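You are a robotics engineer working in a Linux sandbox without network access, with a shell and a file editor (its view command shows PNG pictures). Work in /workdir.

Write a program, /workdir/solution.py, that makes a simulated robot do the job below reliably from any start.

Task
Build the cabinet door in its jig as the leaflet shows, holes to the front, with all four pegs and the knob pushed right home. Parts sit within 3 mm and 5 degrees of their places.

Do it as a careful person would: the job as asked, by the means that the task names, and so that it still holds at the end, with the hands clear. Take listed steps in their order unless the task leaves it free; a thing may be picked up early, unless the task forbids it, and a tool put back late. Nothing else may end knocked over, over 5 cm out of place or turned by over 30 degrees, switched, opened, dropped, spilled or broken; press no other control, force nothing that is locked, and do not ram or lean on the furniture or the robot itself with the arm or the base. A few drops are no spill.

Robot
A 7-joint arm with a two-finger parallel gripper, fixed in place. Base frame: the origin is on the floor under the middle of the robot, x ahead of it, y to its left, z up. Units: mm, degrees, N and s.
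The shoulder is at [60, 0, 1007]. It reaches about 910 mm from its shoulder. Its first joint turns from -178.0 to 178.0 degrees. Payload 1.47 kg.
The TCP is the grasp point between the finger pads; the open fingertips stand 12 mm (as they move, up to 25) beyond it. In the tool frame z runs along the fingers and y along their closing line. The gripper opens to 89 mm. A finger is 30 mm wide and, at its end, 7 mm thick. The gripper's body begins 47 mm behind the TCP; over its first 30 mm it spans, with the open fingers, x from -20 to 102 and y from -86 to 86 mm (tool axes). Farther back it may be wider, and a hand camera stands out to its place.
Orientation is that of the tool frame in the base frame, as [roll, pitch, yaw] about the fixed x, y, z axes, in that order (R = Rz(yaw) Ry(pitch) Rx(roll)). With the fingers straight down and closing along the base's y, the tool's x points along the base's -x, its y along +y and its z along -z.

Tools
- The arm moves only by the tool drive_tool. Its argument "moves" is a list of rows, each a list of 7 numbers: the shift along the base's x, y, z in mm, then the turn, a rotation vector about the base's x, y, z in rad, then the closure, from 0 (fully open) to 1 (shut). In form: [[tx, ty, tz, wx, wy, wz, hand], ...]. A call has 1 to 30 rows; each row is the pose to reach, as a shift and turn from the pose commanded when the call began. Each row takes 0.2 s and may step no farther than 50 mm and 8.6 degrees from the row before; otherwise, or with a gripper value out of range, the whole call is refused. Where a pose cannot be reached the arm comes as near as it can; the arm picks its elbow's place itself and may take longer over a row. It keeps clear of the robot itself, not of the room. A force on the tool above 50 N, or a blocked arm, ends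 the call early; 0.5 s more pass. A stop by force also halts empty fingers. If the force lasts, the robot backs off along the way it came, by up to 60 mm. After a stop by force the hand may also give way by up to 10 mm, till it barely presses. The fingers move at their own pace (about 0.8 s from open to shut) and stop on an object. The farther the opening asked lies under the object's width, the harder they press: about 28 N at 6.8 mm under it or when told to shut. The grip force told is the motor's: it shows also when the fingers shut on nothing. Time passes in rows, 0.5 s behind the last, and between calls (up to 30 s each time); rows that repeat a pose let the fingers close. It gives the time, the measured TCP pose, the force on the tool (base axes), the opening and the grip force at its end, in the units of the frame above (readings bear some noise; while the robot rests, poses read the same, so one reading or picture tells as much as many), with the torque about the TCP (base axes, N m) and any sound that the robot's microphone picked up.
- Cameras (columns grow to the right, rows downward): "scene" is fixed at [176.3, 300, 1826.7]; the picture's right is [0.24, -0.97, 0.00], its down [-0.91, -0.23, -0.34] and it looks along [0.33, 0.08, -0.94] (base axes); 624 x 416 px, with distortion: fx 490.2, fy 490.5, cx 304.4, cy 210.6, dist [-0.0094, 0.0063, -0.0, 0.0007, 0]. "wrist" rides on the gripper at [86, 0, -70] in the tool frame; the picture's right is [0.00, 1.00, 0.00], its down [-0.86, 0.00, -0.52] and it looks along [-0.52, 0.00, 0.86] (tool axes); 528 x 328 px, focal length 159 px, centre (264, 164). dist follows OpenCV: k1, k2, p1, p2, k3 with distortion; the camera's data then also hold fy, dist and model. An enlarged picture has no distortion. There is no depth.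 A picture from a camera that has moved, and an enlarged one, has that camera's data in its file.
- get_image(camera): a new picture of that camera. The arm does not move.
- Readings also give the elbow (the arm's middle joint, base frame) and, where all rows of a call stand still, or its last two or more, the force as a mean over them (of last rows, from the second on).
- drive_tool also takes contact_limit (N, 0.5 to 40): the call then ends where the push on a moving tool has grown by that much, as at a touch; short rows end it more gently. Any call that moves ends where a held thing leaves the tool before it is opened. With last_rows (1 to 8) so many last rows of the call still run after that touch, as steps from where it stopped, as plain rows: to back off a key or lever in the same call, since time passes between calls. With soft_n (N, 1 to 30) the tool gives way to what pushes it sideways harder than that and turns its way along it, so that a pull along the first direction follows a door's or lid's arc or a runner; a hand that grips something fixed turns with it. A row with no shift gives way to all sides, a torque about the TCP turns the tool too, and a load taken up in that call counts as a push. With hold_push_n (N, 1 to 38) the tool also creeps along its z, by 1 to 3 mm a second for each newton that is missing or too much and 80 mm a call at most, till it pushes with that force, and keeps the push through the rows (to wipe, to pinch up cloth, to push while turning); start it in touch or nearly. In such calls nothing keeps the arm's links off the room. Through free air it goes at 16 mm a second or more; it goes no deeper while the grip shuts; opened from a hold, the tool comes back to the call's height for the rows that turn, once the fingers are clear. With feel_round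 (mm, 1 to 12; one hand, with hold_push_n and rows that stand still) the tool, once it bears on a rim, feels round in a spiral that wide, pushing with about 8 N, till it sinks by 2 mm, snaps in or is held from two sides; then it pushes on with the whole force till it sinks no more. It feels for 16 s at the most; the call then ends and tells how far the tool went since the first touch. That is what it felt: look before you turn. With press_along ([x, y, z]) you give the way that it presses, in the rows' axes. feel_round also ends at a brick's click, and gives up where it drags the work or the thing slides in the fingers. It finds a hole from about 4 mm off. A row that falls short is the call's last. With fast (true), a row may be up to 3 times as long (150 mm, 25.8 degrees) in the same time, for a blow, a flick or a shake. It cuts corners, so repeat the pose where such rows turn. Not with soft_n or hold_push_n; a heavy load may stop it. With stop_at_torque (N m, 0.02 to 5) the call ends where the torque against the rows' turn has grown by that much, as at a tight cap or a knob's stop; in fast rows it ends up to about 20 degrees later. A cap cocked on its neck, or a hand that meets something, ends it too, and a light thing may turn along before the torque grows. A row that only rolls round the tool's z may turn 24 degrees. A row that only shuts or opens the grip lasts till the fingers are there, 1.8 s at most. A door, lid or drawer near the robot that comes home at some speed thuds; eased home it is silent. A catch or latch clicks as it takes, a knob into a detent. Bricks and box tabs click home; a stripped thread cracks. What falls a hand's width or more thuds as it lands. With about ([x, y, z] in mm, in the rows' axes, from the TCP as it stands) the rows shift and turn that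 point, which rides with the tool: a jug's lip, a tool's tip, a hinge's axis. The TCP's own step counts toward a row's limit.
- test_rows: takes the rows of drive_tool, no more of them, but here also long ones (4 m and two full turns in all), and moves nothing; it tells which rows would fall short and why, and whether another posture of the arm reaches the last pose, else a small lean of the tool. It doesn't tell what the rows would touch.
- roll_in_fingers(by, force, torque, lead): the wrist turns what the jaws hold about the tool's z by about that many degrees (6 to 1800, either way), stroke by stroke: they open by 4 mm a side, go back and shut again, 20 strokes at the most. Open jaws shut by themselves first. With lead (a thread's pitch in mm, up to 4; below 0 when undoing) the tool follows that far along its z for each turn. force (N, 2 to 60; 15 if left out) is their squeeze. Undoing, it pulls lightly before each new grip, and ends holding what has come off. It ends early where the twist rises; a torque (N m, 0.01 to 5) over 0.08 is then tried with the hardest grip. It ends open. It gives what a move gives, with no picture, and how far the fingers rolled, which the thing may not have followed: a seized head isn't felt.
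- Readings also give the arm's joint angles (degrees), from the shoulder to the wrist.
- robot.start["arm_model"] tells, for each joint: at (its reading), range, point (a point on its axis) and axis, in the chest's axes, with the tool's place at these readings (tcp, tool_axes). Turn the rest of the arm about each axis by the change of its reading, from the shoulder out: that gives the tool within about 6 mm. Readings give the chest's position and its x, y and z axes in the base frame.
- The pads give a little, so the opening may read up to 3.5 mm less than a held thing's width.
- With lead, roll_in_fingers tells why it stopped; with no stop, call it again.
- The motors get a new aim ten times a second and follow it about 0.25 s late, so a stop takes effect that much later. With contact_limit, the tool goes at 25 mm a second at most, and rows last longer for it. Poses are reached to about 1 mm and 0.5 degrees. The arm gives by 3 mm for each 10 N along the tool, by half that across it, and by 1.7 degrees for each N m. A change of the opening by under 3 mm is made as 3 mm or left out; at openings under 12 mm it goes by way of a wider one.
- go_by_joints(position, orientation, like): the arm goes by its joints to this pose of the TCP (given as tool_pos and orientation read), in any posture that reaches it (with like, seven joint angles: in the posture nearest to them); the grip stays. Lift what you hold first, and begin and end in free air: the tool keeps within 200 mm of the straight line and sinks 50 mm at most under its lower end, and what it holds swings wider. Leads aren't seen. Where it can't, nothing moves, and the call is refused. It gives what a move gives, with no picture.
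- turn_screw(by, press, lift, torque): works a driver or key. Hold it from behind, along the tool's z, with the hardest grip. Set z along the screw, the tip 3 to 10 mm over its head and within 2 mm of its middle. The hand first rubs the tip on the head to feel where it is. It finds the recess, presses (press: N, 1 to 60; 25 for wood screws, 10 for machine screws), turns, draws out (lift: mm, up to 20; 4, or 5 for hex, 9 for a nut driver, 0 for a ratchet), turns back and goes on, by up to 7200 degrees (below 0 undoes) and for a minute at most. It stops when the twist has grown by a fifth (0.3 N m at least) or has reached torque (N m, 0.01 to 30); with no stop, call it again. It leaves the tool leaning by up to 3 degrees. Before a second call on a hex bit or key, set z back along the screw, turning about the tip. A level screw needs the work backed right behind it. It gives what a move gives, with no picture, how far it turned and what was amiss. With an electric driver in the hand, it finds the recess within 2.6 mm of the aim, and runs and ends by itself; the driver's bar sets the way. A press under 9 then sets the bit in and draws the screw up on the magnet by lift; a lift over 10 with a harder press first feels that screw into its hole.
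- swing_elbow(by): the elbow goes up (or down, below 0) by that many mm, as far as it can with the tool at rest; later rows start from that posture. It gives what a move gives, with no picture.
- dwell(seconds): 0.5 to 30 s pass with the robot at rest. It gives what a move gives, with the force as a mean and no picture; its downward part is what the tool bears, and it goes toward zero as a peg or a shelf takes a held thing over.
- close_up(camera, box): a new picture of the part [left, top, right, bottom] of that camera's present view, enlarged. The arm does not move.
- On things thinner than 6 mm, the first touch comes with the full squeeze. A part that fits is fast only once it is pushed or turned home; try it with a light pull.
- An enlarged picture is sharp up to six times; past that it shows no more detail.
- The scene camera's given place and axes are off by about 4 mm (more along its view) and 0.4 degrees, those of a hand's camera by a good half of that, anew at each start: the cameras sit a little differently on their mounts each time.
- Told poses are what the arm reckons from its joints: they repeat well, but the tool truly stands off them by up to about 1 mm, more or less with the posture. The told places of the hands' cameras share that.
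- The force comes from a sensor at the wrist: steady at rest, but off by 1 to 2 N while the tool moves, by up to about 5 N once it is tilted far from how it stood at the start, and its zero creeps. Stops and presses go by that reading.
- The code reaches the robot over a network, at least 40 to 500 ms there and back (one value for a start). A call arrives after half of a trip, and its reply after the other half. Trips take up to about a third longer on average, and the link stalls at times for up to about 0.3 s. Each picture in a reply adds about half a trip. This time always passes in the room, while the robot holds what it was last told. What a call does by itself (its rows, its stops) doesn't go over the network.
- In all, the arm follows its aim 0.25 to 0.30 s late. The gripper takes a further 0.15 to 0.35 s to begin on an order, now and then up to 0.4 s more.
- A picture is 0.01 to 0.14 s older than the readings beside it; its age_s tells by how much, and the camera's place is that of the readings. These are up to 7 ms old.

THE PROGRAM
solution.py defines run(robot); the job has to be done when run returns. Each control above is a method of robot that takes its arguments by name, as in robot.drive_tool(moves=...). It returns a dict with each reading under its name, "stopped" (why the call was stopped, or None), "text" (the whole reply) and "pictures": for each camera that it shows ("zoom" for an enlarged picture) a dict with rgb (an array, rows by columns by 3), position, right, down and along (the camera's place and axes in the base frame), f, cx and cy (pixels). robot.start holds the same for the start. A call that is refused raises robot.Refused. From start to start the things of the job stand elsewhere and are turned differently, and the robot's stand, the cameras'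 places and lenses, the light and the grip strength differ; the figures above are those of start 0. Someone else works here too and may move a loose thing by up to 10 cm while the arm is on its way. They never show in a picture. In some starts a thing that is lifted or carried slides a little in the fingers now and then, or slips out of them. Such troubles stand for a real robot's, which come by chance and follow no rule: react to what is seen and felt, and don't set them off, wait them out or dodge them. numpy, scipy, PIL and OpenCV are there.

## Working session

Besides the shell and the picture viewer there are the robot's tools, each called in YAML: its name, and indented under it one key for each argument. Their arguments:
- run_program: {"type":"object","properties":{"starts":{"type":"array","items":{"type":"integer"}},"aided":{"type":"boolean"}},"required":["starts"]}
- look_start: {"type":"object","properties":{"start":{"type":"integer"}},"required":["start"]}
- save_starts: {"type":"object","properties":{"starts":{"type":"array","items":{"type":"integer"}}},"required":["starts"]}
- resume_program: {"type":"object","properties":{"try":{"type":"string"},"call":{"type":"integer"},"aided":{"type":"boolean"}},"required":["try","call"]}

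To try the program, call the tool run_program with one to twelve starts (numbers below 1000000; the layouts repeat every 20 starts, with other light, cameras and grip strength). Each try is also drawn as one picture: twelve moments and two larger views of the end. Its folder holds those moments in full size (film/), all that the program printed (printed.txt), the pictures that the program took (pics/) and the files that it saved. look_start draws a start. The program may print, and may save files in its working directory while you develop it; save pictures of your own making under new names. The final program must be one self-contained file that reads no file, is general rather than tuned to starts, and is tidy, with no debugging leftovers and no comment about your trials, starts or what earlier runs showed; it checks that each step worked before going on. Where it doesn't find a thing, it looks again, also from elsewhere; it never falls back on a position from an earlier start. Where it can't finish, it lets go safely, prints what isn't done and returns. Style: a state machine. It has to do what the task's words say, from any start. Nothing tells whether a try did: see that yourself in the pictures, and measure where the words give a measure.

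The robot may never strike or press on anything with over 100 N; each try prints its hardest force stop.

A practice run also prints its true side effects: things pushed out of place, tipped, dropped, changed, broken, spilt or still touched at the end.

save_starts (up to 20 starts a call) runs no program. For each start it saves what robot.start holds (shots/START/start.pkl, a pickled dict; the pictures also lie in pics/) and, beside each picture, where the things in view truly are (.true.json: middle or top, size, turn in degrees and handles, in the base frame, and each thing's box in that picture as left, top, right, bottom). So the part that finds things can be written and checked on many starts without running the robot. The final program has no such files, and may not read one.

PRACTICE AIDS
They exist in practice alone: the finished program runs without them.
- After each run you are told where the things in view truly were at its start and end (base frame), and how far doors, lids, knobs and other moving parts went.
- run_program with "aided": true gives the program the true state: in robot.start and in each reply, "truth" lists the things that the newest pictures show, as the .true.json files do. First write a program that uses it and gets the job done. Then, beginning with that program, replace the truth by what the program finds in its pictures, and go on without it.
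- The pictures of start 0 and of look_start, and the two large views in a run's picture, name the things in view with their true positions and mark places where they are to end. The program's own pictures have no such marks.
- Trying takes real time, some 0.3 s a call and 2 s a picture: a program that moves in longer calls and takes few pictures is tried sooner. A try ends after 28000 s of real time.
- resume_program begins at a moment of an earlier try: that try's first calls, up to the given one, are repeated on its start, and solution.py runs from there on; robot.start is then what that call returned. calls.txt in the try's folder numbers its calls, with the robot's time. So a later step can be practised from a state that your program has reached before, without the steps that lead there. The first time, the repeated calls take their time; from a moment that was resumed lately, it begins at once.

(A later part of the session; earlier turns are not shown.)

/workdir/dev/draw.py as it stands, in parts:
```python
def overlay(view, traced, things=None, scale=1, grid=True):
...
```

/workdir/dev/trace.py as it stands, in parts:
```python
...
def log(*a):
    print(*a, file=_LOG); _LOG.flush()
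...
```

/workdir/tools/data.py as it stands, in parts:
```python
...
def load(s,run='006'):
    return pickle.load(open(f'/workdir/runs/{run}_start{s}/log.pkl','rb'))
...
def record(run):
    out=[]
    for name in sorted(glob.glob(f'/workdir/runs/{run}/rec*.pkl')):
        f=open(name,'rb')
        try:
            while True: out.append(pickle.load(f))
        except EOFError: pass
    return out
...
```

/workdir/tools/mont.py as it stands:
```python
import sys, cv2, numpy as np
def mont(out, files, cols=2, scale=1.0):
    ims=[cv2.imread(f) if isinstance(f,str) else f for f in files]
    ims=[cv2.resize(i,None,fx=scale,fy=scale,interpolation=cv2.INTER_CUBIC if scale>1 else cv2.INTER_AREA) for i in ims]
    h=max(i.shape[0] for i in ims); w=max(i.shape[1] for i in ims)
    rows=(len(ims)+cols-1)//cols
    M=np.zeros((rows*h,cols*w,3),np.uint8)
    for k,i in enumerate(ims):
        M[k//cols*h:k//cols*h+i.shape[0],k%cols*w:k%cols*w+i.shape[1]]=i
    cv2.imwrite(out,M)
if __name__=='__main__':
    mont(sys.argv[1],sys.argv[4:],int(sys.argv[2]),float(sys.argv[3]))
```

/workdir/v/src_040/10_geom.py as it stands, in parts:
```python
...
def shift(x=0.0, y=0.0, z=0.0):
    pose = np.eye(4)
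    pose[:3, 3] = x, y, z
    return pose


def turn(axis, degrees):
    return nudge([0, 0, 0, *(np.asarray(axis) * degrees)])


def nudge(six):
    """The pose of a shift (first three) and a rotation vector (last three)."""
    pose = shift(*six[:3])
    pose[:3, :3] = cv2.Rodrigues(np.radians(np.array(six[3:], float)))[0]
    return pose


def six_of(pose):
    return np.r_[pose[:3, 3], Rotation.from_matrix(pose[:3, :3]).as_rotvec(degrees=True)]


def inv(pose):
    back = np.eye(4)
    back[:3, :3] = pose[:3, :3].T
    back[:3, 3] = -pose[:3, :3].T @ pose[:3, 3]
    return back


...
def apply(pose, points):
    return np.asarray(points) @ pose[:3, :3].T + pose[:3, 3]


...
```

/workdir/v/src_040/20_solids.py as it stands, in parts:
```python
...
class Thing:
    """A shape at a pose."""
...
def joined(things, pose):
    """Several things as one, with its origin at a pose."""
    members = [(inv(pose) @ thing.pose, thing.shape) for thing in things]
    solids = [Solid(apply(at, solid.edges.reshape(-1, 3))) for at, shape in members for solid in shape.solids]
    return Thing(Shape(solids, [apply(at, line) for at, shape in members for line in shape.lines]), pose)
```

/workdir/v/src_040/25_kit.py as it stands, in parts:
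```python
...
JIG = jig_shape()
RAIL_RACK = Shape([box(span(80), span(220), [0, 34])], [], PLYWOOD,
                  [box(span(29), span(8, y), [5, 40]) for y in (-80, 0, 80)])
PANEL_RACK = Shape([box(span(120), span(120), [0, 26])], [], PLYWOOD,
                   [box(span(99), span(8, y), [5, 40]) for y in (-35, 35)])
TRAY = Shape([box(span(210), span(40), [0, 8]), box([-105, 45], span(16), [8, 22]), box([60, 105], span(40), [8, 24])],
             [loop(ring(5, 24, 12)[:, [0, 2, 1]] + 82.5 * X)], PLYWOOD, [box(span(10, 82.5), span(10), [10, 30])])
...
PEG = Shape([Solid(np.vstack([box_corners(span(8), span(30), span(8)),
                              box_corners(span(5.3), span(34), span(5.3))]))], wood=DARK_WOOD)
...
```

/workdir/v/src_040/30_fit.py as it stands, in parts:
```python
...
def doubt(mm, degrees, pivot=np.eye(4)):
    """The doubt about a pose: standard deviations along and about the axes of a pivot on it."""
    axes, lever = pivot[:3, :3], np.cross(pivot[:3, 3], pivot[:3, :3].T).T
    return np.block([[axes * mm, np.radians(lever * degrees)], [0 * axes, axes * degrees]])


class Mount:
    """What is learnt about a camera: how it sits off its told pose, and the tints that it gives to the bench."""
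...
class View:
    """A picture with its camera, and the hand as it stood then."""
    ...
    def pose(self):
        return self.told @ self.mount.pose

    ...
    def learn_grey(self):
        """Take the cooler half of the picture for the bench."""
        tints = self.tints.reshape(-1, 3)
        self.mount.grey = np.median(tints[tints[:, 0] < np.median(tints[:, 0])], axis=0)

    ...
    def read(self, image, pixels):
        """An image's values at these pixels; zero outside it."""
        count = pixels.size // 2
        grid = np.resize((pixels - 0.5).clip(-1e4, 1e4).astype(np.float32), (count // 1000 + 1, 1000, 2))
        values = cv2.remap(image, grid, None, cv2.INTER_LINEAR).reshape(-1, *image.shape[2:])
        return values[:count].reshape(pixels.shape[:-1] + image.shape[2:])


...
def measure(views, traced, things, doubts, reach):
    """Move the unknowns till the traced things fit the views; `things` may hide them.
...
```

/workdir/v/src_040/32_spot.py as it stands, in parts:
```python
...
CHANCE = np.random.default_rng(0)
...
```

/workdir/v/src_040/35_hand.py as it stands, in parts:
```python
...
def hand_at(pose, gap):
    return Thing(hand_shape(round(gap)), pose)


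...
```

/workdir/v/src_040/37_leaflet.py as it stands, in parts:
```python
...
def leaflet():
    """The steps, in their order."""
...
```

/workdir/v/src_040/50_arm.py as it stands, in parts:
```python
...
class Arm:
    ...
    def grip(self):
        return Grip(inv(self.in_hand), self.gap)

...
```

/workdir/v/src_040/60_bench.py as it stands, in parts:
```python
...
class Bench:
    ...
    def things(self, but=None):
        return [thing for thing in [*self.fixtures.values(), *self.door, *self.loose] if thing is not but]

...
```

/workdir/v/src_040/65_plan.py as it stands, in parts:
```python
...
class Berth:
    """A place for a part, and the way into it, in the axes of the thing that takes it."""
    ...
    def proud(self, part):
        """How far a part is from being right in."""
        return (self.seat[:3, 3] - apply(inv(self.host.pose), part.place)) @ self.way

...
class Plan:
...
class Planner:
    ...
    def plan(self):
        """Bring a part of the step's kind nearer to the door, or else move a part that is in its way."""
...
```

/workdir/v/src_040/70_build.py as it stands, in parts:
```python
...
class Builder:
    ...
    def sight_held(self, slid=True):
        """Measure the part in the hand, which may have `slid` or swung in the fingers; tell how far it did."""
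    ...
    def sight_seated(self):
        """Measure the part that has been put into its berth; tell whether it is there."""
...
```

View /tmp/p.png

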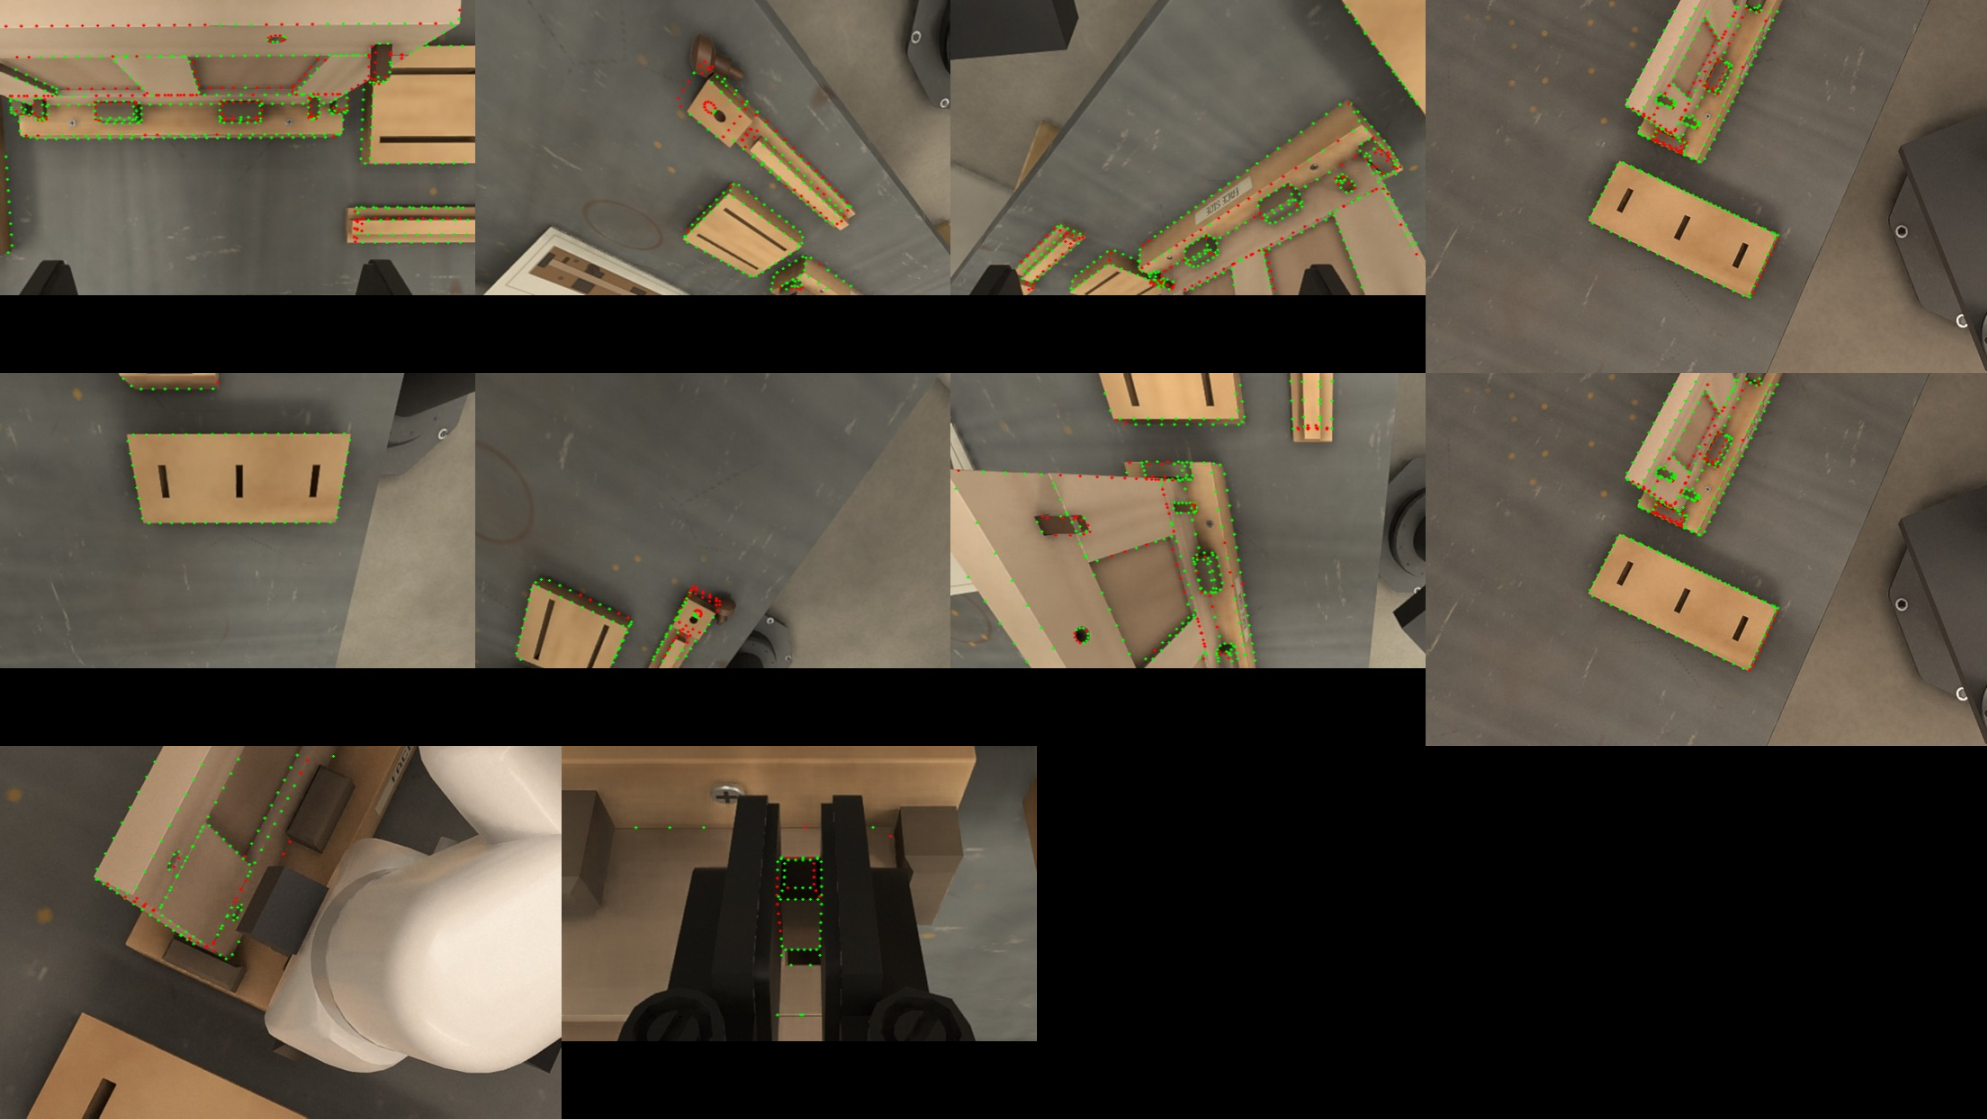

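```bash
cd /workdir && cat tools/data.py; cat src/25_kit.py; sed -n 1,151p src/20_solids.py; ls tools; cat tools/heldall.sh
```

```text
import pickle, glob, sys, time
sys.path.insert(0,'/workdir/tools')
from mont import mont
for f in sorted(glob.glob('/workdir/src/*.py'))+['/workdir/dev/draw.py']:
    exec(compile(open(f).read(),f,'exec'))
np.set_printoptions(precision=2,suppress=True,linewidth=160)
def load(s,run='006'):
    return pickle.load(open(f'/workdir/runs/{run}_start{s}/log.pkl','rb'))
STARTS=[1,6,7,8,10,12,14,17]
import json
def pics(run):
    out=[]
    for f in sorted(glob.glob(f'/workdir/runs/{run}/pics/*_zoom.json')):
        j=json.load(open(f)); j['rgb']=cv2.imread(f[:-4]+'png')[...,::-1]; out.append(j)
    return out
def record(run):
    out=[]
    for name in sorted(glob.glob(f'/workdir/runs/{run}/rec*.pkl')):
        f=open(name,'rb')
        try:
            while True: out.append(pickle.load(f))
        except EOFError: pass
    return out
class EndOfRecord(BaseException): pass
class Replay:
    class Refused(Exception): pass
    def __init__(self,run):
        r=record(run); self.start=r[0]; self.calls=r[1:]; self.k=0
    def __getattr__(self,name):
        def f(**a):
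            if self.k>=len(self.calls): raise EndOfRecord()
            c,_,reply=self.calls[self.k]; self.k+=1
            assert c==name,(self.k,c,name)
            return reply
        return f
class Tour(Replay):
    def __init__(self,f):
        r=pickle.load(open(f,'rb')); self.start=r[0]; self.calls=r[1:]; self.k=0
time.sleep=lambda s:None
# ---------------------------------------------------------------------------
# The kit. Each part has the axes of the finished door: x to the right,
# y from the front to the back, z up. Fixtures have their origin on the bench.
# ---------------------------------------------------------------------------

BENCH_TOP = 740.0
RAIL_X = 127.5          # end rails and peg holes, from the middle of a stile
PANEL_X = RAIL_X / 2
HOLE_Z = 7.5            # peg holes, from the middle of a stile toward its groove
KNOB_HOLE = np.array([70.0, 0.0, 4.5])
FACE = -9.5             # the door's front
DOOR_GIVE = 0.09        # how far the door leans back under a push, for each mm over the lower pegs
SIDES = (-1, 1)

# Kinds of wood: the ranges of their warmth and redness over those of the grey bench.
PLYWOOD = np.array([[24, 80], [-3, 20]])
PALE_WOOD = np.array([[14, 40], [2, 9.5]])
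PANEL_WOOD = np.array([[21, 48], [5, 12]])
DARK_WOOD = np.array([[21, 75], [9, 24]])


def jig_shape():
    solids = [box(span(330), [-40, 45], [0, 40])]
    for side in SIDES:
        solids += [bevelled(span(40, 60 * side), span(18, -19), [40, 64], 2, 3),
                   bevelled(span(40, 60 * side), span(30, 25), [40, 80], 2, 3),
                   bevelled(span(14, 158 * side), span(40), [40, 56], 2, 3)]
    return Shape(solids, wood=PLYWOOD)


def stile_shape(groove_side, more_lines=()):
    holes = [rectangle(span(8.7, RAIL_X * side), [FACE], span(8.7, HOLE_Z * groove_side)) for side in SIDES]
    groove = rectangle(span(283), span(7), [22.5 * groove_side])
    return Shape([box(span(300), span(19), span(45))], [groove, *holes, *more_lines], PALE_WOOD,
                 [box(span(283), span(7), span(40, 12 * groove_side))])


def rail_shape(groove_sides, holed):
    tenons = [bevelled(span(27), span(6), [55 * end, 83 * end], 1.5, 3) for end in SIDES]
    lines = []
    for side in groove_sides:
        lines.append(rectangle([22.5 * side], span(7), span(110))[::2])
        lines += [rectangle([22.5 * side, 14.5 * side], span(7), [55 * end])[1:] for end in SIDES]
    if holed:
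        lines += [rectangle(span(9.3), [3 * side], span(9.3, 70 * end)) for side in SIDES for end in SIDES]
    return Shape([box(span(45), span(19), span(110)), *tenons], lines, PALE_WOOD)


def turned(*profile):
    return Solid(np.vstack([ring(radius, y) for radius, y in profile]))


JIG = jig_shape()
RAIL_RACK = Shape([box(span(80), span(220), [0, 34])], [], PLYWOOD,
                  [box(span(29), span(8, y), [5, 40]) for y in (-80, 0, 80)])
PANEL_RACK = Shape([box(span(120), span(120), [0, 26])], [], PLYWOOD,
                   [box(span(99), span(8, y), [5, 40]) for y in (-35, 35)])
TRAY = Shape([box(span(210), span(40), [0, 8]), box([-105, 45], span(16), [8, 22]), box([60, 105], span(40), [8, 24])],
             [loop(ring(5, 24, 12)[:, [0, 2, 1]] + 82.5 * X)], PLYWOOD, [box(span(10, 82.5), span(10), [10, 30])])
HINGE_STILE = stile_shape(1)
KNOB_STILE = stile_shape(-1, [loop(ring(4.6, FACE, 12) + KNOB_HOLE)])
STILES = (HINGE_STILE, KNOB_STILE)
END_RAIL = rail_shape([1], holed=True)
MIDDLE_RAIL = rail_shape(SIDES, holed=False)
PANEL = Shape([Solid(np.vstack([box_corners(span(96.4), span(6), span(119)),
                                box_corners(span(93.4), span(3), span(125))]))], wood=PANEL_WOOD)
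PEG = Shape([Solid(np.vstack([box_corners(span(8), span(30), span(8)),
                              box_corners(span(5.3), span(34), span(5.3))]))], wood=DARK_WOOD)
KNOB = Shape([turned((8.2, -20.5), (14, -16.5), (14, -7.5), (7.3, -3.5)), turned((7.3, -3.5), (7.3, 4.5)),
              turned((7.3, 4.5), (9, 8.5)), turned((4.25, 8.5), (4.25, 19.3), (3.2, 20.5))],
             wood=DARK_WOOD)

# The holes and grooves that tell a part's sides apart: (middle, outward direction, direction across).
HOLLOWS = {
    HINGE_STILE: [([x, FACE, HOLE_Z], -Y, X) for x in (-RAIL_X, RAIL_X)]
    + [([x, 0, 22.5], Z, Y) for x in (-RAIL_X, 0, RAIL_X)],
    KNOB_STILE: [([x, FACE, -HOLE_Z], -Y, X) for x in (-RAIL_X, RAIL_X)] + [(KNOB_HOLE + FACE * Y, -Y, X)]
    + [([x, 0, -22.5], -Z, Y) for x in (-RAIL_X, 0, RAIL_X)],
    END_RAIL: [([22.5, 0, z], X, Y) for z in (-30, 0, 30)]}


# ---------------------------------------------------------------------------
# Shapes: convex solids, and the edges that a camera sees of them
# ---------------------------------------------------------------------------

class Solid:
    """The convex hull of some corners."""

    def __init__(self, corners):
        hull = ConvexHull(corners)
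        self.planes = np.unique(hull.equations.round(5), axis=0)
        edges, sides = [], []
        for face, others in enumerate(hull.neighbors):
            for k, other in enumerate(others):
                normals = hull.equations[[face, other], :3]
                if face < other and normals[0] @ normals[1] < 0.9999:
                    edges.append(hull.points[np.delete(hull.simplices[face], k)])
                    sides.append(normals)
        self.edges, self.sides = np.array(edges), np.array(sides)

    def distance(self, points):
        """About how far points lie outside; below zero inside."""
        return (points @ self.planes[:, :3].T + self.planes[:, 3]).max(axis=-1)

    def entry(self, eye, points):
        """The share of the way from an eye to each point that lies before the solid; 1 if it is not in the way."""
        at_eye = self.planes[:, :3] @ eye + self.planes[:, 3] + 0.08
        at_end = points @ self.planes[:, :3].T + self.planes[:, 3] + 0.08
        crossing = at_eye / (at_eye - at_end + 1e-12)
        enter = np.where(at_eye > 0, np.where(at_end > 0, 2.0, crossing), 0.0).max(axis=1)
        leave = np.where((at_eye <= 0) & (at_end > 0), crossing, 1.0).min(axis=1)
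        return np.where((enter > 0) & (enter < leave), enter, 1.0)


def box_corners(x, y, z):
    return np.array(list(itertools.product(x, y, z)), float)


def box(x, y, z):
    return Solid(box_corners(x, y, z))


def span(size, middle=0.0):
    return np.array([middle - size / 2, middle + size / 2])


def bevelled(x, y, z, inset, rise):
    """A box that is bevelled round its face at z[1]."""
    narrower = np.array([inset, -inset])
    brim = z[1] - np.sign(z[1] - z[0]) * rise
    return Solid(np.vstack([box_corners(x, y, [z[0], brim]),
                            box_corners(x + narrower, y + narrower, [z[1]])]))


def loop(points):
    return np.stack([points, np.roll(points, -1, axis=0)], axis=1)


def rectangle(x, y, z):
    return loop(box_corners(x, y, z)[[0, 1, 3, 2]])


def ring(radius, y, count=24):
    angles = np.arange(count) * 2 * np.pi / count
    return np.column_stack([radius * np.cos(angles), np.full(count, y), radius * np.sin(angles)])


def spread_along(edges, counts):
    """So many points on each edge, and the edge's direction at each."""
    edge = np.repeat(np.arange(len(edges)), counts)
    share = (np.arange(len(edge)) - (np.cumsum(counts) - counts)[edge] + 0.5) / counts[edge]
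    runs = edges[edge, 1] - edges[edge, 0]
    return edges[edge, 0] + share[:, None] * runs, unit(runs)


class Shape:
    """Solids, lines on their faces such as the rims of holes, and pockets in which other things may sit."""

    def __init__(self, solids, lines=(), wood=None, pockets=()):
        self.solids, self.lines, self.wood, self.pockets = solids, lines, wood, pockets
        self.edges = np.concatenate([solid.edges for solid in solids] + list(lines))
        self.sides = np.concatenate([solid.sides for solid in solids] + [0 * line for line in lines])
        self.crease = np.sum(self.sides[:, 0] * self.sides[:, 1], axis=1) < 0.94
        self.lengths = np.linalg.norm(self.edges[:, 1] - self.edges[:, 0], axis=1)
        self.corners = np.unique(self.edges.reshape(-1, 3), axis=0)
        self.low, self.high = self.corners.min(axis=0), self.corners.max(axis=0)
        self.radius = np.linalg.norm(self.corners, axis=1).max()
        self.levers = np.radians(np.linalg.norm((self.high - self.low) * (1 - np.eye(3)), axis=1) / 2)  # mm a degree
        counts = (self.lengths / max(4, self.radius / 50)).astype(int)
        self.skin = np.vstack([self.corners, spread_along(self.edges, counts)[0],
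                               *(solid.edges.mean(axis=(0, 1)) for solid in solids if not pockets)])

    def marks(self, spacing, eye):
        """Points on the edges that face an eye, and the edges' directions there."""
        facing = np.einsum('esk,ek->es', self.sides, eye - self.edges[:, 0]) >= 0
        shown = np.where(self.crease, facing.any(axis=1), facing[:, 0] != facing[:, 1])
        edges = self.edges[shown]
        lengths = np.linalg.norm(np.cross(edges[:, 1] - edges[:, 0], unit(edges.mean(axis=1) - eye)), axis=1)
        return spread_along(edges, np.maximum(1, np.round((lengths / spacing) ** 0.8)).astype(int))

    def distance(self, points, enough):
        """About how far the nearest of some points lies outside, up to `enough`."""
        near = points[np.all((points > self.low - enough) & (points < self.high + enough), axis=1)]
        if not len(near):
            return enough
        distances = np.min([solid.distance(near) for solid in self.solids], axis=0)
        for pocket in self.pockets:
            distances = np.maximum(distances, -pocket.distance(near).clip(0))
        return min(enough, distances.min())


class Thing:
    """A shape at a pose."""

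    def __init__(self, shape, pose):
        self.shape, self.pose = shape, pose

    @property
    def place(self):
        return self.pose[:3, 3]

    @property
    def corners(self):
        return apply(self.pose, self.shape.corners)

    def entry(self, eye, points):
        back = inv(self.pose)
        eye, points = apply(back, eye), apply(back, points)
        near = np.linalg.norm(np.cross(unit(points - eye), eye), axis=1) < self.shape.radius + 5
        shares = np.ones(len(points))
        if near.any():
            shares[near] = np.min([solid.entry(eye, points[near]) for solid in self.shape.solids], axis=0)
        return shares

    def clearance(self, others, enough):
        """About how far the nearest of other things is, up to `enough`; below zero if they overlap."""
        for other in others:
            distance = np.linalg.norm(other.place - self.place)
            if enough > -3 and distance < self.shape.radius + other.shape.radius + enough:
                relative = inv(self.pose) @ other.pose
                enough = self.shape.distance(apply(relative, other.shape.skin), enough)
                enough = other.shape.distance(apply(inv(relative), self.shape.skin), enough)
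        return enough


def joined(things, pose):
    """Several things as one, with its origin at a pose."""
    members = [(inv(pose) @ thing.pose, thing.shape) for thing in things]
    solids = [Solid(apply(at, solid.edges.reshape(-1, 3))) for at, shape in members for solid in shape.solids]
    return Thing(Shape(solids, [apply(at, line) for at, shape in members for line in shape.lines]), pose)


data.py
drops.py
ed.py
fake.py
fakeall.sh
fallen.py
flat.py
grab.py
grab_tour.py
held.py
heldall.sh
heldp.py
hp.sh
joints.py
knob.py
landings.py
lg.sh
limbs.py
ln.sh
looks.py
mem.py
mksights.py
mont.py
monte.py
monte.sh
moved.py
mshow.sh
msome.sh
one_sight.py
panelreach.py
pegs.py
pushes.py
replay.py
shapefit.py
slides.py
smoke.py
st.sh
stock.py
stock1.py
stockall.sh
test_find.py
test_sight.py
test_survey.py
tri.py
verdict.py
why.py
#!/bin/sh
export OMP_NUM_THREADS=1
for k in "$@"; do
 python3 tools/held.py $k 0 > /tmp/h0.txt 2>&1 & python3 tools/held.py $k ${S:-15} > /tmp/h1.txt 2>&1; wait
 echo "== $k"; tail -n ${N:-6} /tmp/h0.txt; echo "-- slid"; tail -n ${N:-6} /tmp/h1.txt
done
```

```bash
cd /workdir && export OMP_NUM_THREADS=1 && cat tools/held.py dev/draw.py && cat > /tmp/r346.py <<'E'
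exec(open('/workdir/tools/data.py').read())
D='/workdir/runs/041_start346/pics/'
def P(n,k='zoom'):
    j=json.load(open(D+'%03d_%s.json'%(n,k))); j['rgb']=cv2.imread(D+'%03d_%s.png'%(n,k))[...,::-1]; return j
R=record('042_start346'); st=R[0]
T=shift(*st['tool_pos']); T[:3,:3]=Rotation.from_euler('xyz',st['orientation'],degrees=True).as_matrix()
on=inv(T)@View(st['pictures']['wrist'],Mount(False)).told
def V(p,m,gap):
    v=View(p,m); v.hand=hand_at(v.told@inv(on),gap); return v
Jt=turn(Z,-45)@shift(0,535,740)
for name,pics in (('041',[P(n) for n in (5,6,8,10,12,13)]),('042',[c[2]['pictures']['zoom'] for c in R[1:40] if c[0]=='close_up'][1:7])):
  for k in range(3):
    m=Mount(False); views=[V(p,m,88.9) for p in pics]; jig=Thing(JIG,Jt@shift(*CHANCE.normal(size=2)*2))
    f=measure(views,[jig],[],{jig: doubt([3, 3, 0], [0, 0, 0.6]), m: doubt([2, 2, 3], 0.3)},10)
    print(name,round(f.support,2),six_of(inv(Jt)@jig.pose),six_of(m.pose))
E
python3 /tmp/r346.py
```

```text
# evaluate sight_held on stored situations: held.py SHAPE [slide] [half]
exec(open('/workdir/tools/data.py').read())
import types
def cases(name,first_only=True):
    for f in sorted(glob.glob('/workdir/data/held_*.pkl')):
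        last=None
        for d in pickle.load(open(f,'rb')):
            new=last is None or last['step']!=d['step'] or np.abs(last['grip']-d['grip']).max()>1e-6; last=d
            if d['part'][0]==name and (new or not first_only) and d['truth']: yield d
TN={'HINGE_STILE':'hinge stile','KNOB_STILE':'knob stile','END_RAIL':'end rail','MIDDLE_RAIL':'middle rail','PANEL':'door panel','PEG':'square peg','KNOB':'wooden knob'}
STEPS=leaflet()
def setup(d,slide=None):
    b=Builder.__new__(Builder); G=globals(); T=lambda e:Thing(G[e[0]],e[1].copy())
    b.steps=[replace(s) for s in STEPS]; fx=[T(e) for e in d['fixtures']]; b.bench=Bench(fx[0],b.steps); b.bench.fixtures={t.shape:t for t in fx}
    for s,e in zip(b.steps,d['door']): s.part=T(e)
    part=T(d['part']); b.bench.loose=[part]+[T(e) for e in d['loose']]; b.step=b.steps[d['step']]
    n,nom,*rest=d['berth']; host=Thing(G[n],nom) if n else joined(b.bench.door,nom)
    b.plan=Plan(part,part.pose,Grip(d['grip'],d['gap']),berth=Berth(host,*rest))
    b.arm=types.SimpleNamespace(held=part,pose=d['pose'],in_hand=d['in_hand'] if slide is None else slide@d['in_hand'],gap=d['gap']); part.pose=b.arm.pose@b.arm.in_hand
    mounts={n:Mount(n=='scene') for n in d['mounts']}
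    for n,(p,g) in d['mounts'].items(): mounts[n].pose,mounts[n].grey=p,g
    pics=iter(d['pics']); b.views=[]
    def look(cam,*a):
        c,p=next(pics); assert c==cam; b.views.append(View(p,mounts[c],hand_at(d['pose'],d['gap']))); return b.views[-1]
    b.eyes=types.SimpleNamespace(mounts=mounts,look=look)
    return b,part
def err(d,part,J):
    return min([(part.place-t['centre'])@J[:3,:3] for t in d['truth'] if t['name']==TN[d['part'][0]]] or [np.full(3,np.nan)],key=np.linalg.norm)
if __name__=='__main__':
    E=[]; size=float(sys.argv[2])
    for n,d in enumerate(cases(sys.argv[1])):
        if len(sys.argv)>3 and n%2!=int(sys.argv[3]): continue
        rng=np.random.default_rng(n); s=None
        if size:
            up=d['pose'][2,:3]*[1,0,1]; s=shift(*(up*rng.uniform(.3,1)*size+rng.normal(size=3)*[1,0,1]*size/6))@shift(z=15)@turn(Y,rng.normal()*4)@shift(z=-15)
        b,part=setup(d,s); J=b.bench.jig.pose; e0=err(d,part,J)
        try: b.sight_held()
        except Trouble as t: print(t)
        e=err(d,part,J); E.append(e)
        if abs(e[0])>2 or abs(e[2])>3.5: print(d['run'],d['k'],'before',e0.round(1),'after',e.round(1),'tilt %.0f'%np.degrees(np.arcsin(d['pose'][2,0])),'cam',apply(inv(d['in_hand']),[86,0,-70]).round())
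    E=np.abs(E); print(len(E),'mean',np.nanmean(E,axis=0).round(2),'x>2:',(E[:,0]>2).sum(),'x>4:',(E[:,0]>4).sum())
def overlay(view, traced, things=None, scale=1, grid=True):
    im = cv2.resize(np.ascontiguousarray(view.rgb[..., ::-1]), None, fx=scale, fy=scale, interpolation=cv2.INTER_CUBIC)
    for t in traced:
        tr = Trace(view, t, things if things is not None else traced, 1.0)
        if not tr.count: continue
        w = (tr.strengths*np.exp(-0.25*(tr.offsets/tr.blur[:,None])**2)).max(1)
        for p, x in zip(tr.pixels, w):
            cv2.circle(im, tuple(int(round(c*16)) for c in (p*scale-0.5)), 16, (0,255,0) if x>0.3 else (0,0,255), -1, cv2.LINE_AA, 4)
    return im
041 0.62 [0.27 1.3  0.   0.   0.   0.09] [ 1.39  1.93 -0.14 -0.03 -0.05  0.21]
041 0.62 [0.27 1.3  0.   0.   0.   0.09] [ 1.39  1.93 -0.14 -0.03 -0.05  0.21]
041 0.62 [0.27 1.3  0.   0.   0.   0.09] [ 1.39  1.93 -0.14 -0.03 -0.05  0.21]
042 0.62 [0.23 1.27 0.   0.   0.   0.08] [ 1.41  2.19 -0.17  0.03 -0.07  0.21]
042 0.62 [0.22 1.27 0.   0.   0.   0.08] [ 1.41  2.19 -0.17  0.03 -0.07  0.21]
042 0.62 [0.22 1.27 0.   0.   0.   0.08] [ 1.41  2.19 -0.17  0.03 -0.07  0.21]
```

```bash
cd /workdir && export OMP_NUM_THREADS=1 && cat > /tmp/r346b.py <<'E'
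__name__='x'
exec(open('/workdir/tools/held.py').read())
D='/workdir/runs/041_start346/pics/'
def P(n,k='zoom'):
    j=json.load(open(D+'%03d_%s.json'%(n,k))); j['rgb']=cv2.imread(D+'%03d_%s.png'%(n,k))[...,::-1]; return j
R=record('042_start346'); st=R[0]
T=shift(*st['tool_pos']); T[:3,:3]=Rotation.from_euler('xyz',st['orientation'],degrees=True).as_matrix()
on=inv(T)@View(st['pictures']['wrist'],Mount(False)).told
J=turn(Z,-45)@shift(0,535,740)@nudge(np.array([.27,1.3,0,0,0,.09]))
M={'wrist':Mount(False),'scene':Mount(True)}
M['wrist'].pose=nudge(np.array([1.39,1.93,-.14,-.03,-.05,.21])); M['scene'].pose=nudge(np.array([-4.1,-1.4,6,-.1,0,-.3]))
View(P(16),M['wrist']).learn_grey(); View(P(30),M['scene']).learn_grey()
def tool(n): return View(P(n),M['wrist']).told@inv(on)
def build(k):
    b=Builder.__new__(Builder); b.steps=leaflet(); b.bench=Bench(Thing(JIG,J),b.steps)
    b.bench.fixtures.update({RAIL_RACK:Thing(RAIL_RACK,J@shift(-245,-60)),PANEL_RACK:Thing(PANEL_RACK,J@shift(260,-10)),TRAY:Thing(TRAY,J@shift(290,-140))})
    for s in b.steps[:k]: s.part=Thing(s.kind.shape,J@s.seat)
    b.step=b.steps[k]; part=Thing(PEG,J@b.step.seat); b.bench.loose=[part]
    b.plan=Plan(part,part.pose,b.step.kind.grips[0],berth=Berth(joined(b.bench.door,J),b.step.seat,Y,15,-50*Y,final=True))
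    return b,part
b,part=build(0)
A=[View(P(n),M['scene'],hand_at(tool(29),88.9)) for n in (30,31)]
measure(A,b.bench.things(),b.bench.things(),{M['scene']:doubt([3,3,6],.35)},22); print(six_of(M['scene'].pose))
def eyes(b,ns,pose,gap):
    it=iter(ns); b.views=[]
    def look(cam,*a):
        n=next(it); b.views.append(View(P(n),M[cam],hand_at(tool(n) if cam=='wrist' else pose,gap))); return b.views[-1]
    b.eyes=types.SimpleNamespace(mounts=M,look=look)
if len(sys.argv)>1:
  ims=[]; ih=None
  for n in (260,263,273,276,285,288):
    b,part=build(7); pose=tool(n+1)
    b.arm=types.SimpleNamespace(held=part,pose=pose,in_hand=inv(b.plan.grip.pose) if ih is None else ih,gap=7.9); part.pose=pose@b.arm.in_hand
    eyes(b,[n,n+1],pose,7.9); b.sight_held(); ih=b.arm.in_hand; host=b.plan.berth.host
    print(n,'tool',apply(inv(J),pose[:3,3]),'peg',six_of(inv(J)@part.pose),'host',six_of(inv(J)@host.pose))
    if n in(260,263,276): ims+=[overlay(v,[part,host],[host,part,b.bench.jig]) for v in b.views]
  b,part=build(7); b.arm=types.SimpleNamespace(drive=lambda *a,**k:1,aim=np.eye(4)); eyes(b,[306,308,309],tool(309),24)
  s0=Builder.sight
  def s1(self,*a,**k):
    r=s0(self,*a,**k); print('share',r); return r
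  Builder.sight=s1
  print(b.sight_seated(),six_of(inv(J)@part.pose),b.plan.berth.proud(part),six_of(inv(J)@b.plan.berth.host.pose)); host=b.plan.berth.host
  ims+=[overlay(v,[part,host],[host,part,b.bench.jig]) for v in b.views[::2]]
  mont('/tmp/p.png',ims,4,.85)
E
python3 /tmp/r346b.py 1
```

```text
Traceback (most recent call last):
  File "/tmp/r346b.py", line 21, in <module>
    b,part=build(0)
           ~~~~~^^^
  File "/tmp/r346b.py", line 19, in build
    b.plan=Plan(part,part.pose,b.step.kind.grips[0],berth=Berth(joined(b.bench.door,J),b.step.seat,Y,15,-50*Y,final=True))
                                                                ~~~~~~^^^^^^^^^^^^^^^^
  File "/workdir/src/20_solids.py", line 149, in joined
    return Thing(Shape(solids, [apply(at, line) for at, shape in members for line in shape.lines]), pose)
                 ~~~~~^^^^^^^^^^^^^^^^^^^^^^^^^^^^^^^^^^^^^^^^^^^^^^^^^^^^^^^^^^^^^^^^^^^^^^^^^^^^
  File "/workdir/src/20_solids.py", line 80, in __init__
    self.edges = np.concatenate([solid.edges for solid in solids] + list(lines))
                 ~~~~~~~~~~~~~~^^^^^^^^^^^^^^^^^^^^^^^^^^^^^^^^^^^^^^^^^^^^^^^^^
ValueError: need at least one array to concatenate
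```

View /tmp/p.png

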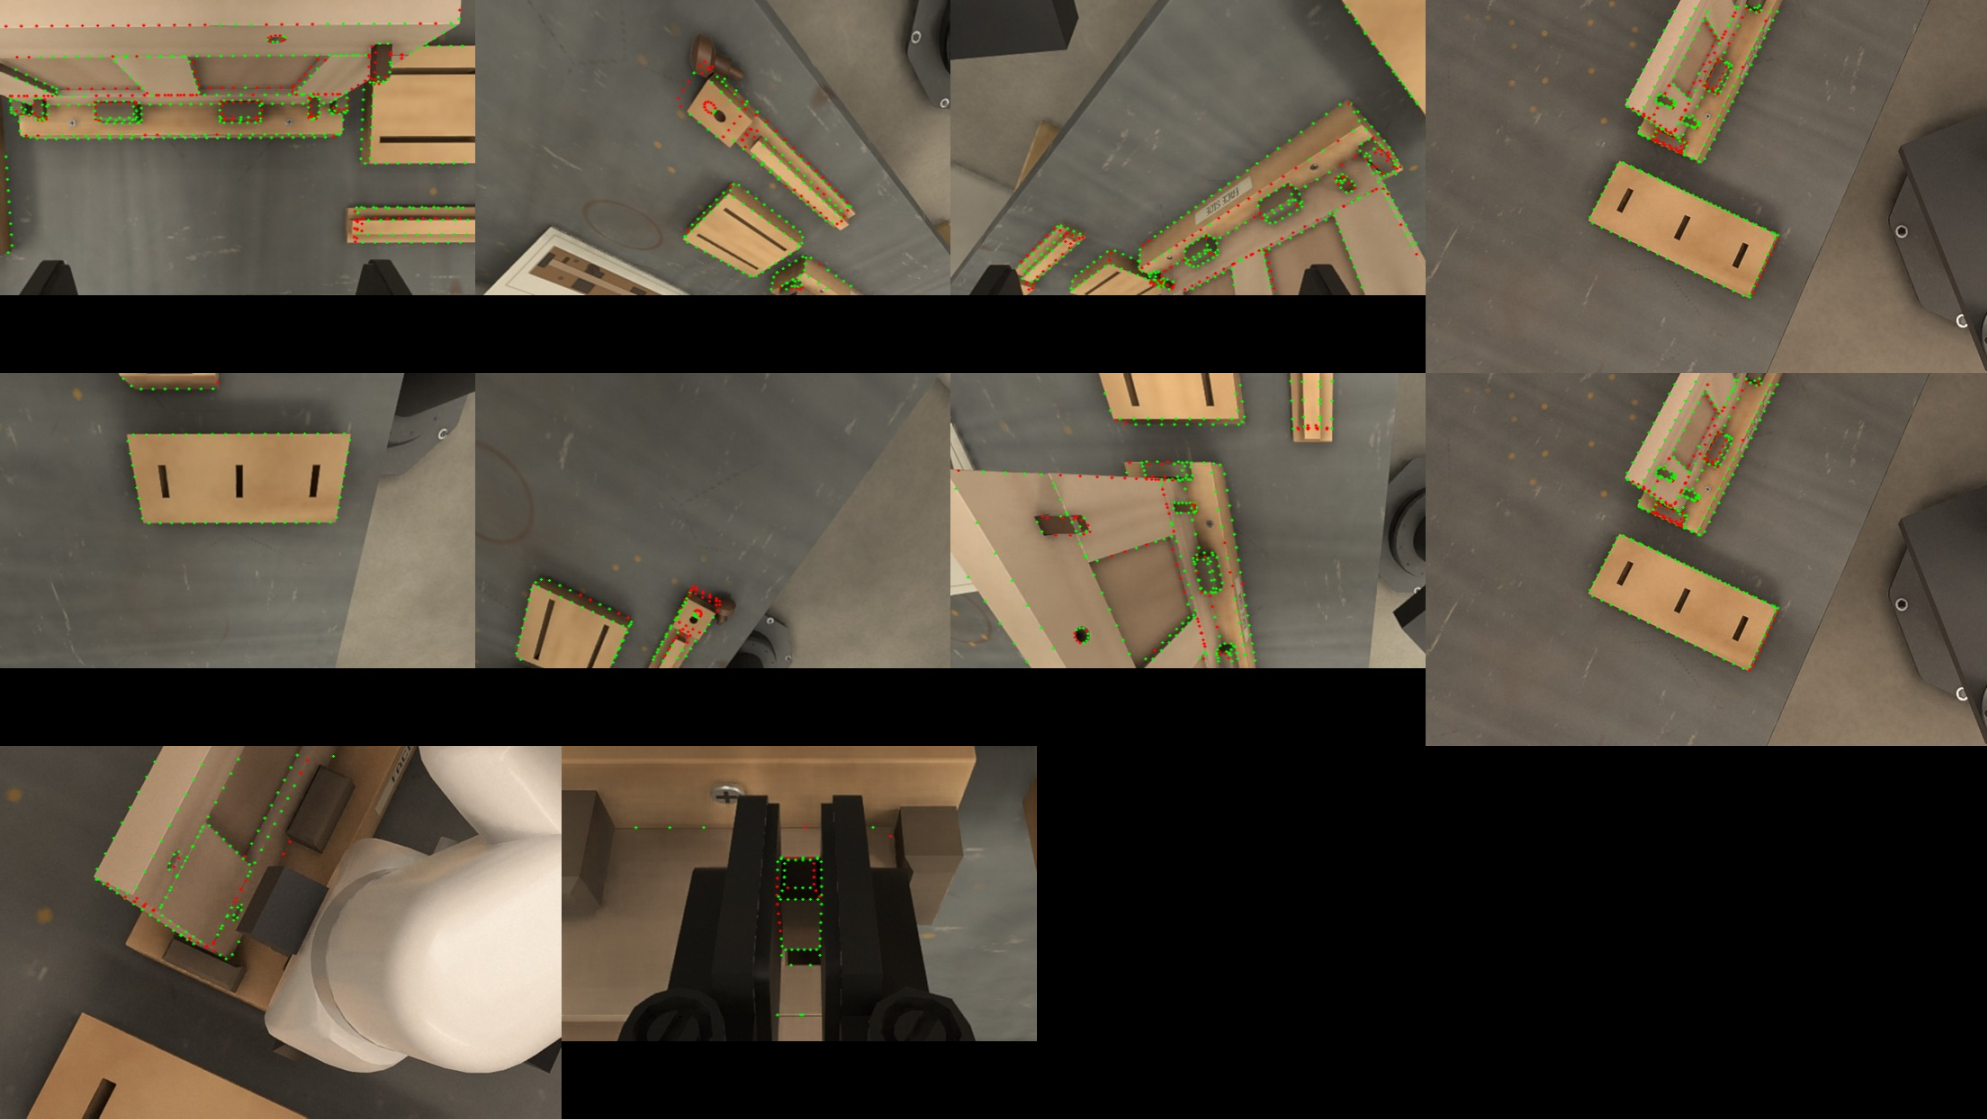

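```bash
cd /workdir && export OMP_NUM_THREADS=1 && sed -i 's/berth=Berth(joined(b.bench.door,J),/berth=Berth(joined(b.bench.door or [b.bench.jig],J),/' /tmp/r346b.py && python3 /tmp/r346b.py 1
```

```text
[ 1.08  2.04  5.29  0.13 -0.23 -0.15]
260 tool [-127.14 -109.85   87.73] peg [-126.93  -83.8    70.54    0.18   -0.03   -0.23] host [-0.98  0.25  0.14  0.08 -0.02 -0.02]
263 tool [-127.69  -58.72   87.66] peg [-127.47  -32.7    70.54    0.3    -0.02   -0.33] host [ 0.28 -0.09  0.06 -0.16 -0.02 -0.01]
273 tool [-127.05  -68.52   87.58] peg [-126.85  -40.81   69.76    1.08   -0.25    0.12] host [ 0.4   0.18  0.27  0.14 -0.02 -0.01]
276 tool [-127.62  -61.19   89.18] peg [-127.41  -34.11   70.54   -0.72   -0.17   -0.29] host [ 0.31 -0.1   0.21 -0.2  -0.01 -0.06]
285 tool [-126.85  -70.86   87.47] peg [-126.5   -42.58   68.81    2.02   -0.15   -0.07] host [-0.42 -0.09  0.21 -0.17 -0.01 -0.05]
288 tool [-127.46  -61.29   90.58] peg [-127.11  -33.91   70.77   -0.33   -0.19   -0.03] host [ 0.34 -0.1   0.2  -0.23 -0.01 -0.05]
share 0.4970354860526154
True [-127.88    4.05   70.62   -3.64    0.01   -2.18] -14.510984957759433 [-1.19  1.12  0.01  0.3  -0.03 -0.13]
```

```bash
cd /workdir && cat > tools/hosts.py <<'E'
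# hosts.py RUNS.. : host estimates at the porch, before the mouth and at the check; shares of the checks
import re,sys,glob,numpy as np,collections
np.set_printoptions(precision=2,suppress=True,linewidth=160)
D=collections.defaultdict(list); S=collections.defaultdict(list); N=collections.Counter()
for f in sorted(sum((glob.glob(f'/workdir/runs/{r}*/log.txt') for r in sys.argv[1:]),[])):
    st=None; cur={}
    for l in open(f):
        if m:=re.match(r'== (\w+) (.*?) cpu',l):
            st,name=m[1],m[2]
            if st=='grasp': cur={}
        if m:=re.match(r'  M\d+ sight ([\d.]+) (\w+) .*host \[(.*?)\] proud (\S+)',l):
            h=np.array(m[3].split(),float); cur.setdefault(st,[]).append(h)
            if st=='check':
                S[m[2]].append((float(m[1]),float(m[4])))
                if len(cur['check'])==1 and 'carry' in cur and 'fit' in cur:
                    D[name].append([cur['carry'][0][:3],cur['fit'][0][:3],h[:3]]); N[name,len(cur['fit'])]+=1
for k,v in D.items():
    v=np.array(v); a,b=v[:,0]-v[:,2],v[:,1]-v[:,2]
    print('%-16s'%k,len(v),'check sd',v[:,2].std(0),'porch',a.std(0),'x>0.8',(abs(a[:,0])>.8).sum(),'mouth',b.std(0),'x>0.8',(abs(b[:,0])>.8).sum(),'looks',sorted((n,c) for (kk,n),c in N.items() if kk==k))
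for k,v in S.items(): print(k,'share',np.percentile(np.array(v)[:,0],[0,1,5,50]),'proud',np.percentile(np.array(v)[:,1],[0,1,5,50,95,100]))
E
python3 tools/hosts.py 027 028 029 03
```

```text
hinge stile      103 check sd [0.3  0.26 0.2 ] porch [0.18 0.21 0.25] x>0.8 0 mouth [0.18 0.17 0.22] x>0.8 0 looks [(1, 98), (2, 4), (4, 1)]
left rail        103 check sd [0.37 0.29 0.2 ] porch [0.37 0.32 0.24] x>0.8 3 mouth [0.29 0.26 0.22] x>0.8 0 looks [(1, 98), (2, 4), (3, 1)]
middle rail      102 check sd [0.41 0.42 0.18] porch [0.36 0.37 0.23] x>0.8 2 mouth [0.29 0.38 0.26] x>0.8 3 looks [(1, 92), (2, 9), (3, 1)]
right rail       102 check sd [0.48 0.34 0.26] porch [0.48 0.39 0.41] x>0.8 6 mouth [0.3  0.3  0.24] x>0.8 3 looks [(1, 97), (2, 4), (3, 1)]
left panel       92 check sd [0.53 0.32 0.26] porch [0.34 0.4  0.41] x>0.8 2 mouth [0.37 0.38 0.42] x>0.8 4 looks [(1, 91), (2, 1)]
right panel      82 check sd [0.61 0.37 0.27] porch [0.38 0.32 0.38] x>0.8 3 mouth [0.26 0.35 0.41] x>0.8 0 looks [(1, 79), (2, 3)]
knob stile       82 check sd [0.45 0.33 0.19] porch [0.45 0.47 0.29] x>0.8 6 mouth [0.26 0.26 0.19] x>0.8 0 looks [(1, 73), (2, 8), (3, 1)]
lower left peg   72 check sd [0.41 0.4  0.28] porch [0.32 0.55 0.26] x>0.8 2 mouth [0.4  0.49 0.26] x>0.8 5 looks [(1, 63), (2, 1), (3, 4), (4, 1), (5, 2), (6, 1)]
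lower right peg  72 check sd [0.45 0.38 0.27] porch [0.42 0.46 0.26] x>0.8 6 mouth [0.39 0.38 0.24] x>0.8 3 looks [(1, 66), (2, 2), (3, 2), (5, 2)]
upper left peg   71 check sd [0.49 0.35 0.32] porch [0.28 0.45 0.33] x>0.8 1 mouth [0.29 0.52 0.37] x>0.8 2 looks [(1, 69), (2, 1), (5, 1)]
upper right peg  71 check sd [0.51 0.37 0.31] porch [0.25 0.49 0.35] x>0.8 0 mouth [0.22 0.45 0.29] x>0.8 0 looks [(1, 65), (2, 6)]
knob             69 check sd [0.49 0.49 0.34] porch [0.35 0.55 0.45] x>0.8 1 mouth [0.33 0.47 0.34] x>0.8 3 looks [(1, 68), (2, 1)]
HINGE_STILE share [0.69 0.71 0.75 0.85] proud [-0.3  0.   0.1  0.5  1.   1.1]
END_RAIL share [0.54 0.56 0.61 0.69] proud [-0.5 -0.4 -0.1  0.5  1.1  1.6]
MIDDLE_RAIL share [0.56 0.56 0.59 0.66] proud [-0.5  -0.3   0.01  0.7   1.3   1.4 ]
PANEL share [0.43 0.45 0.47 0.57] proud [-0.3 -0.2 -0.1  0.5  2.8  5.1]
KNOB_STILE share [0.74 0.74 0.78 0.85] proud [-1.   -0.92 -0.8   0.    0.9   0.9 ]
PEG share [0.59 0.62 0.65 0.75] proud [-1.3 -1.1 -0.9 -0.5  0.1  1.3]
KNOB share [0.46 0.47 0.48 0.59] proud [-0.1  -0.03  0.    0.2   0.76  1.1 ]
```

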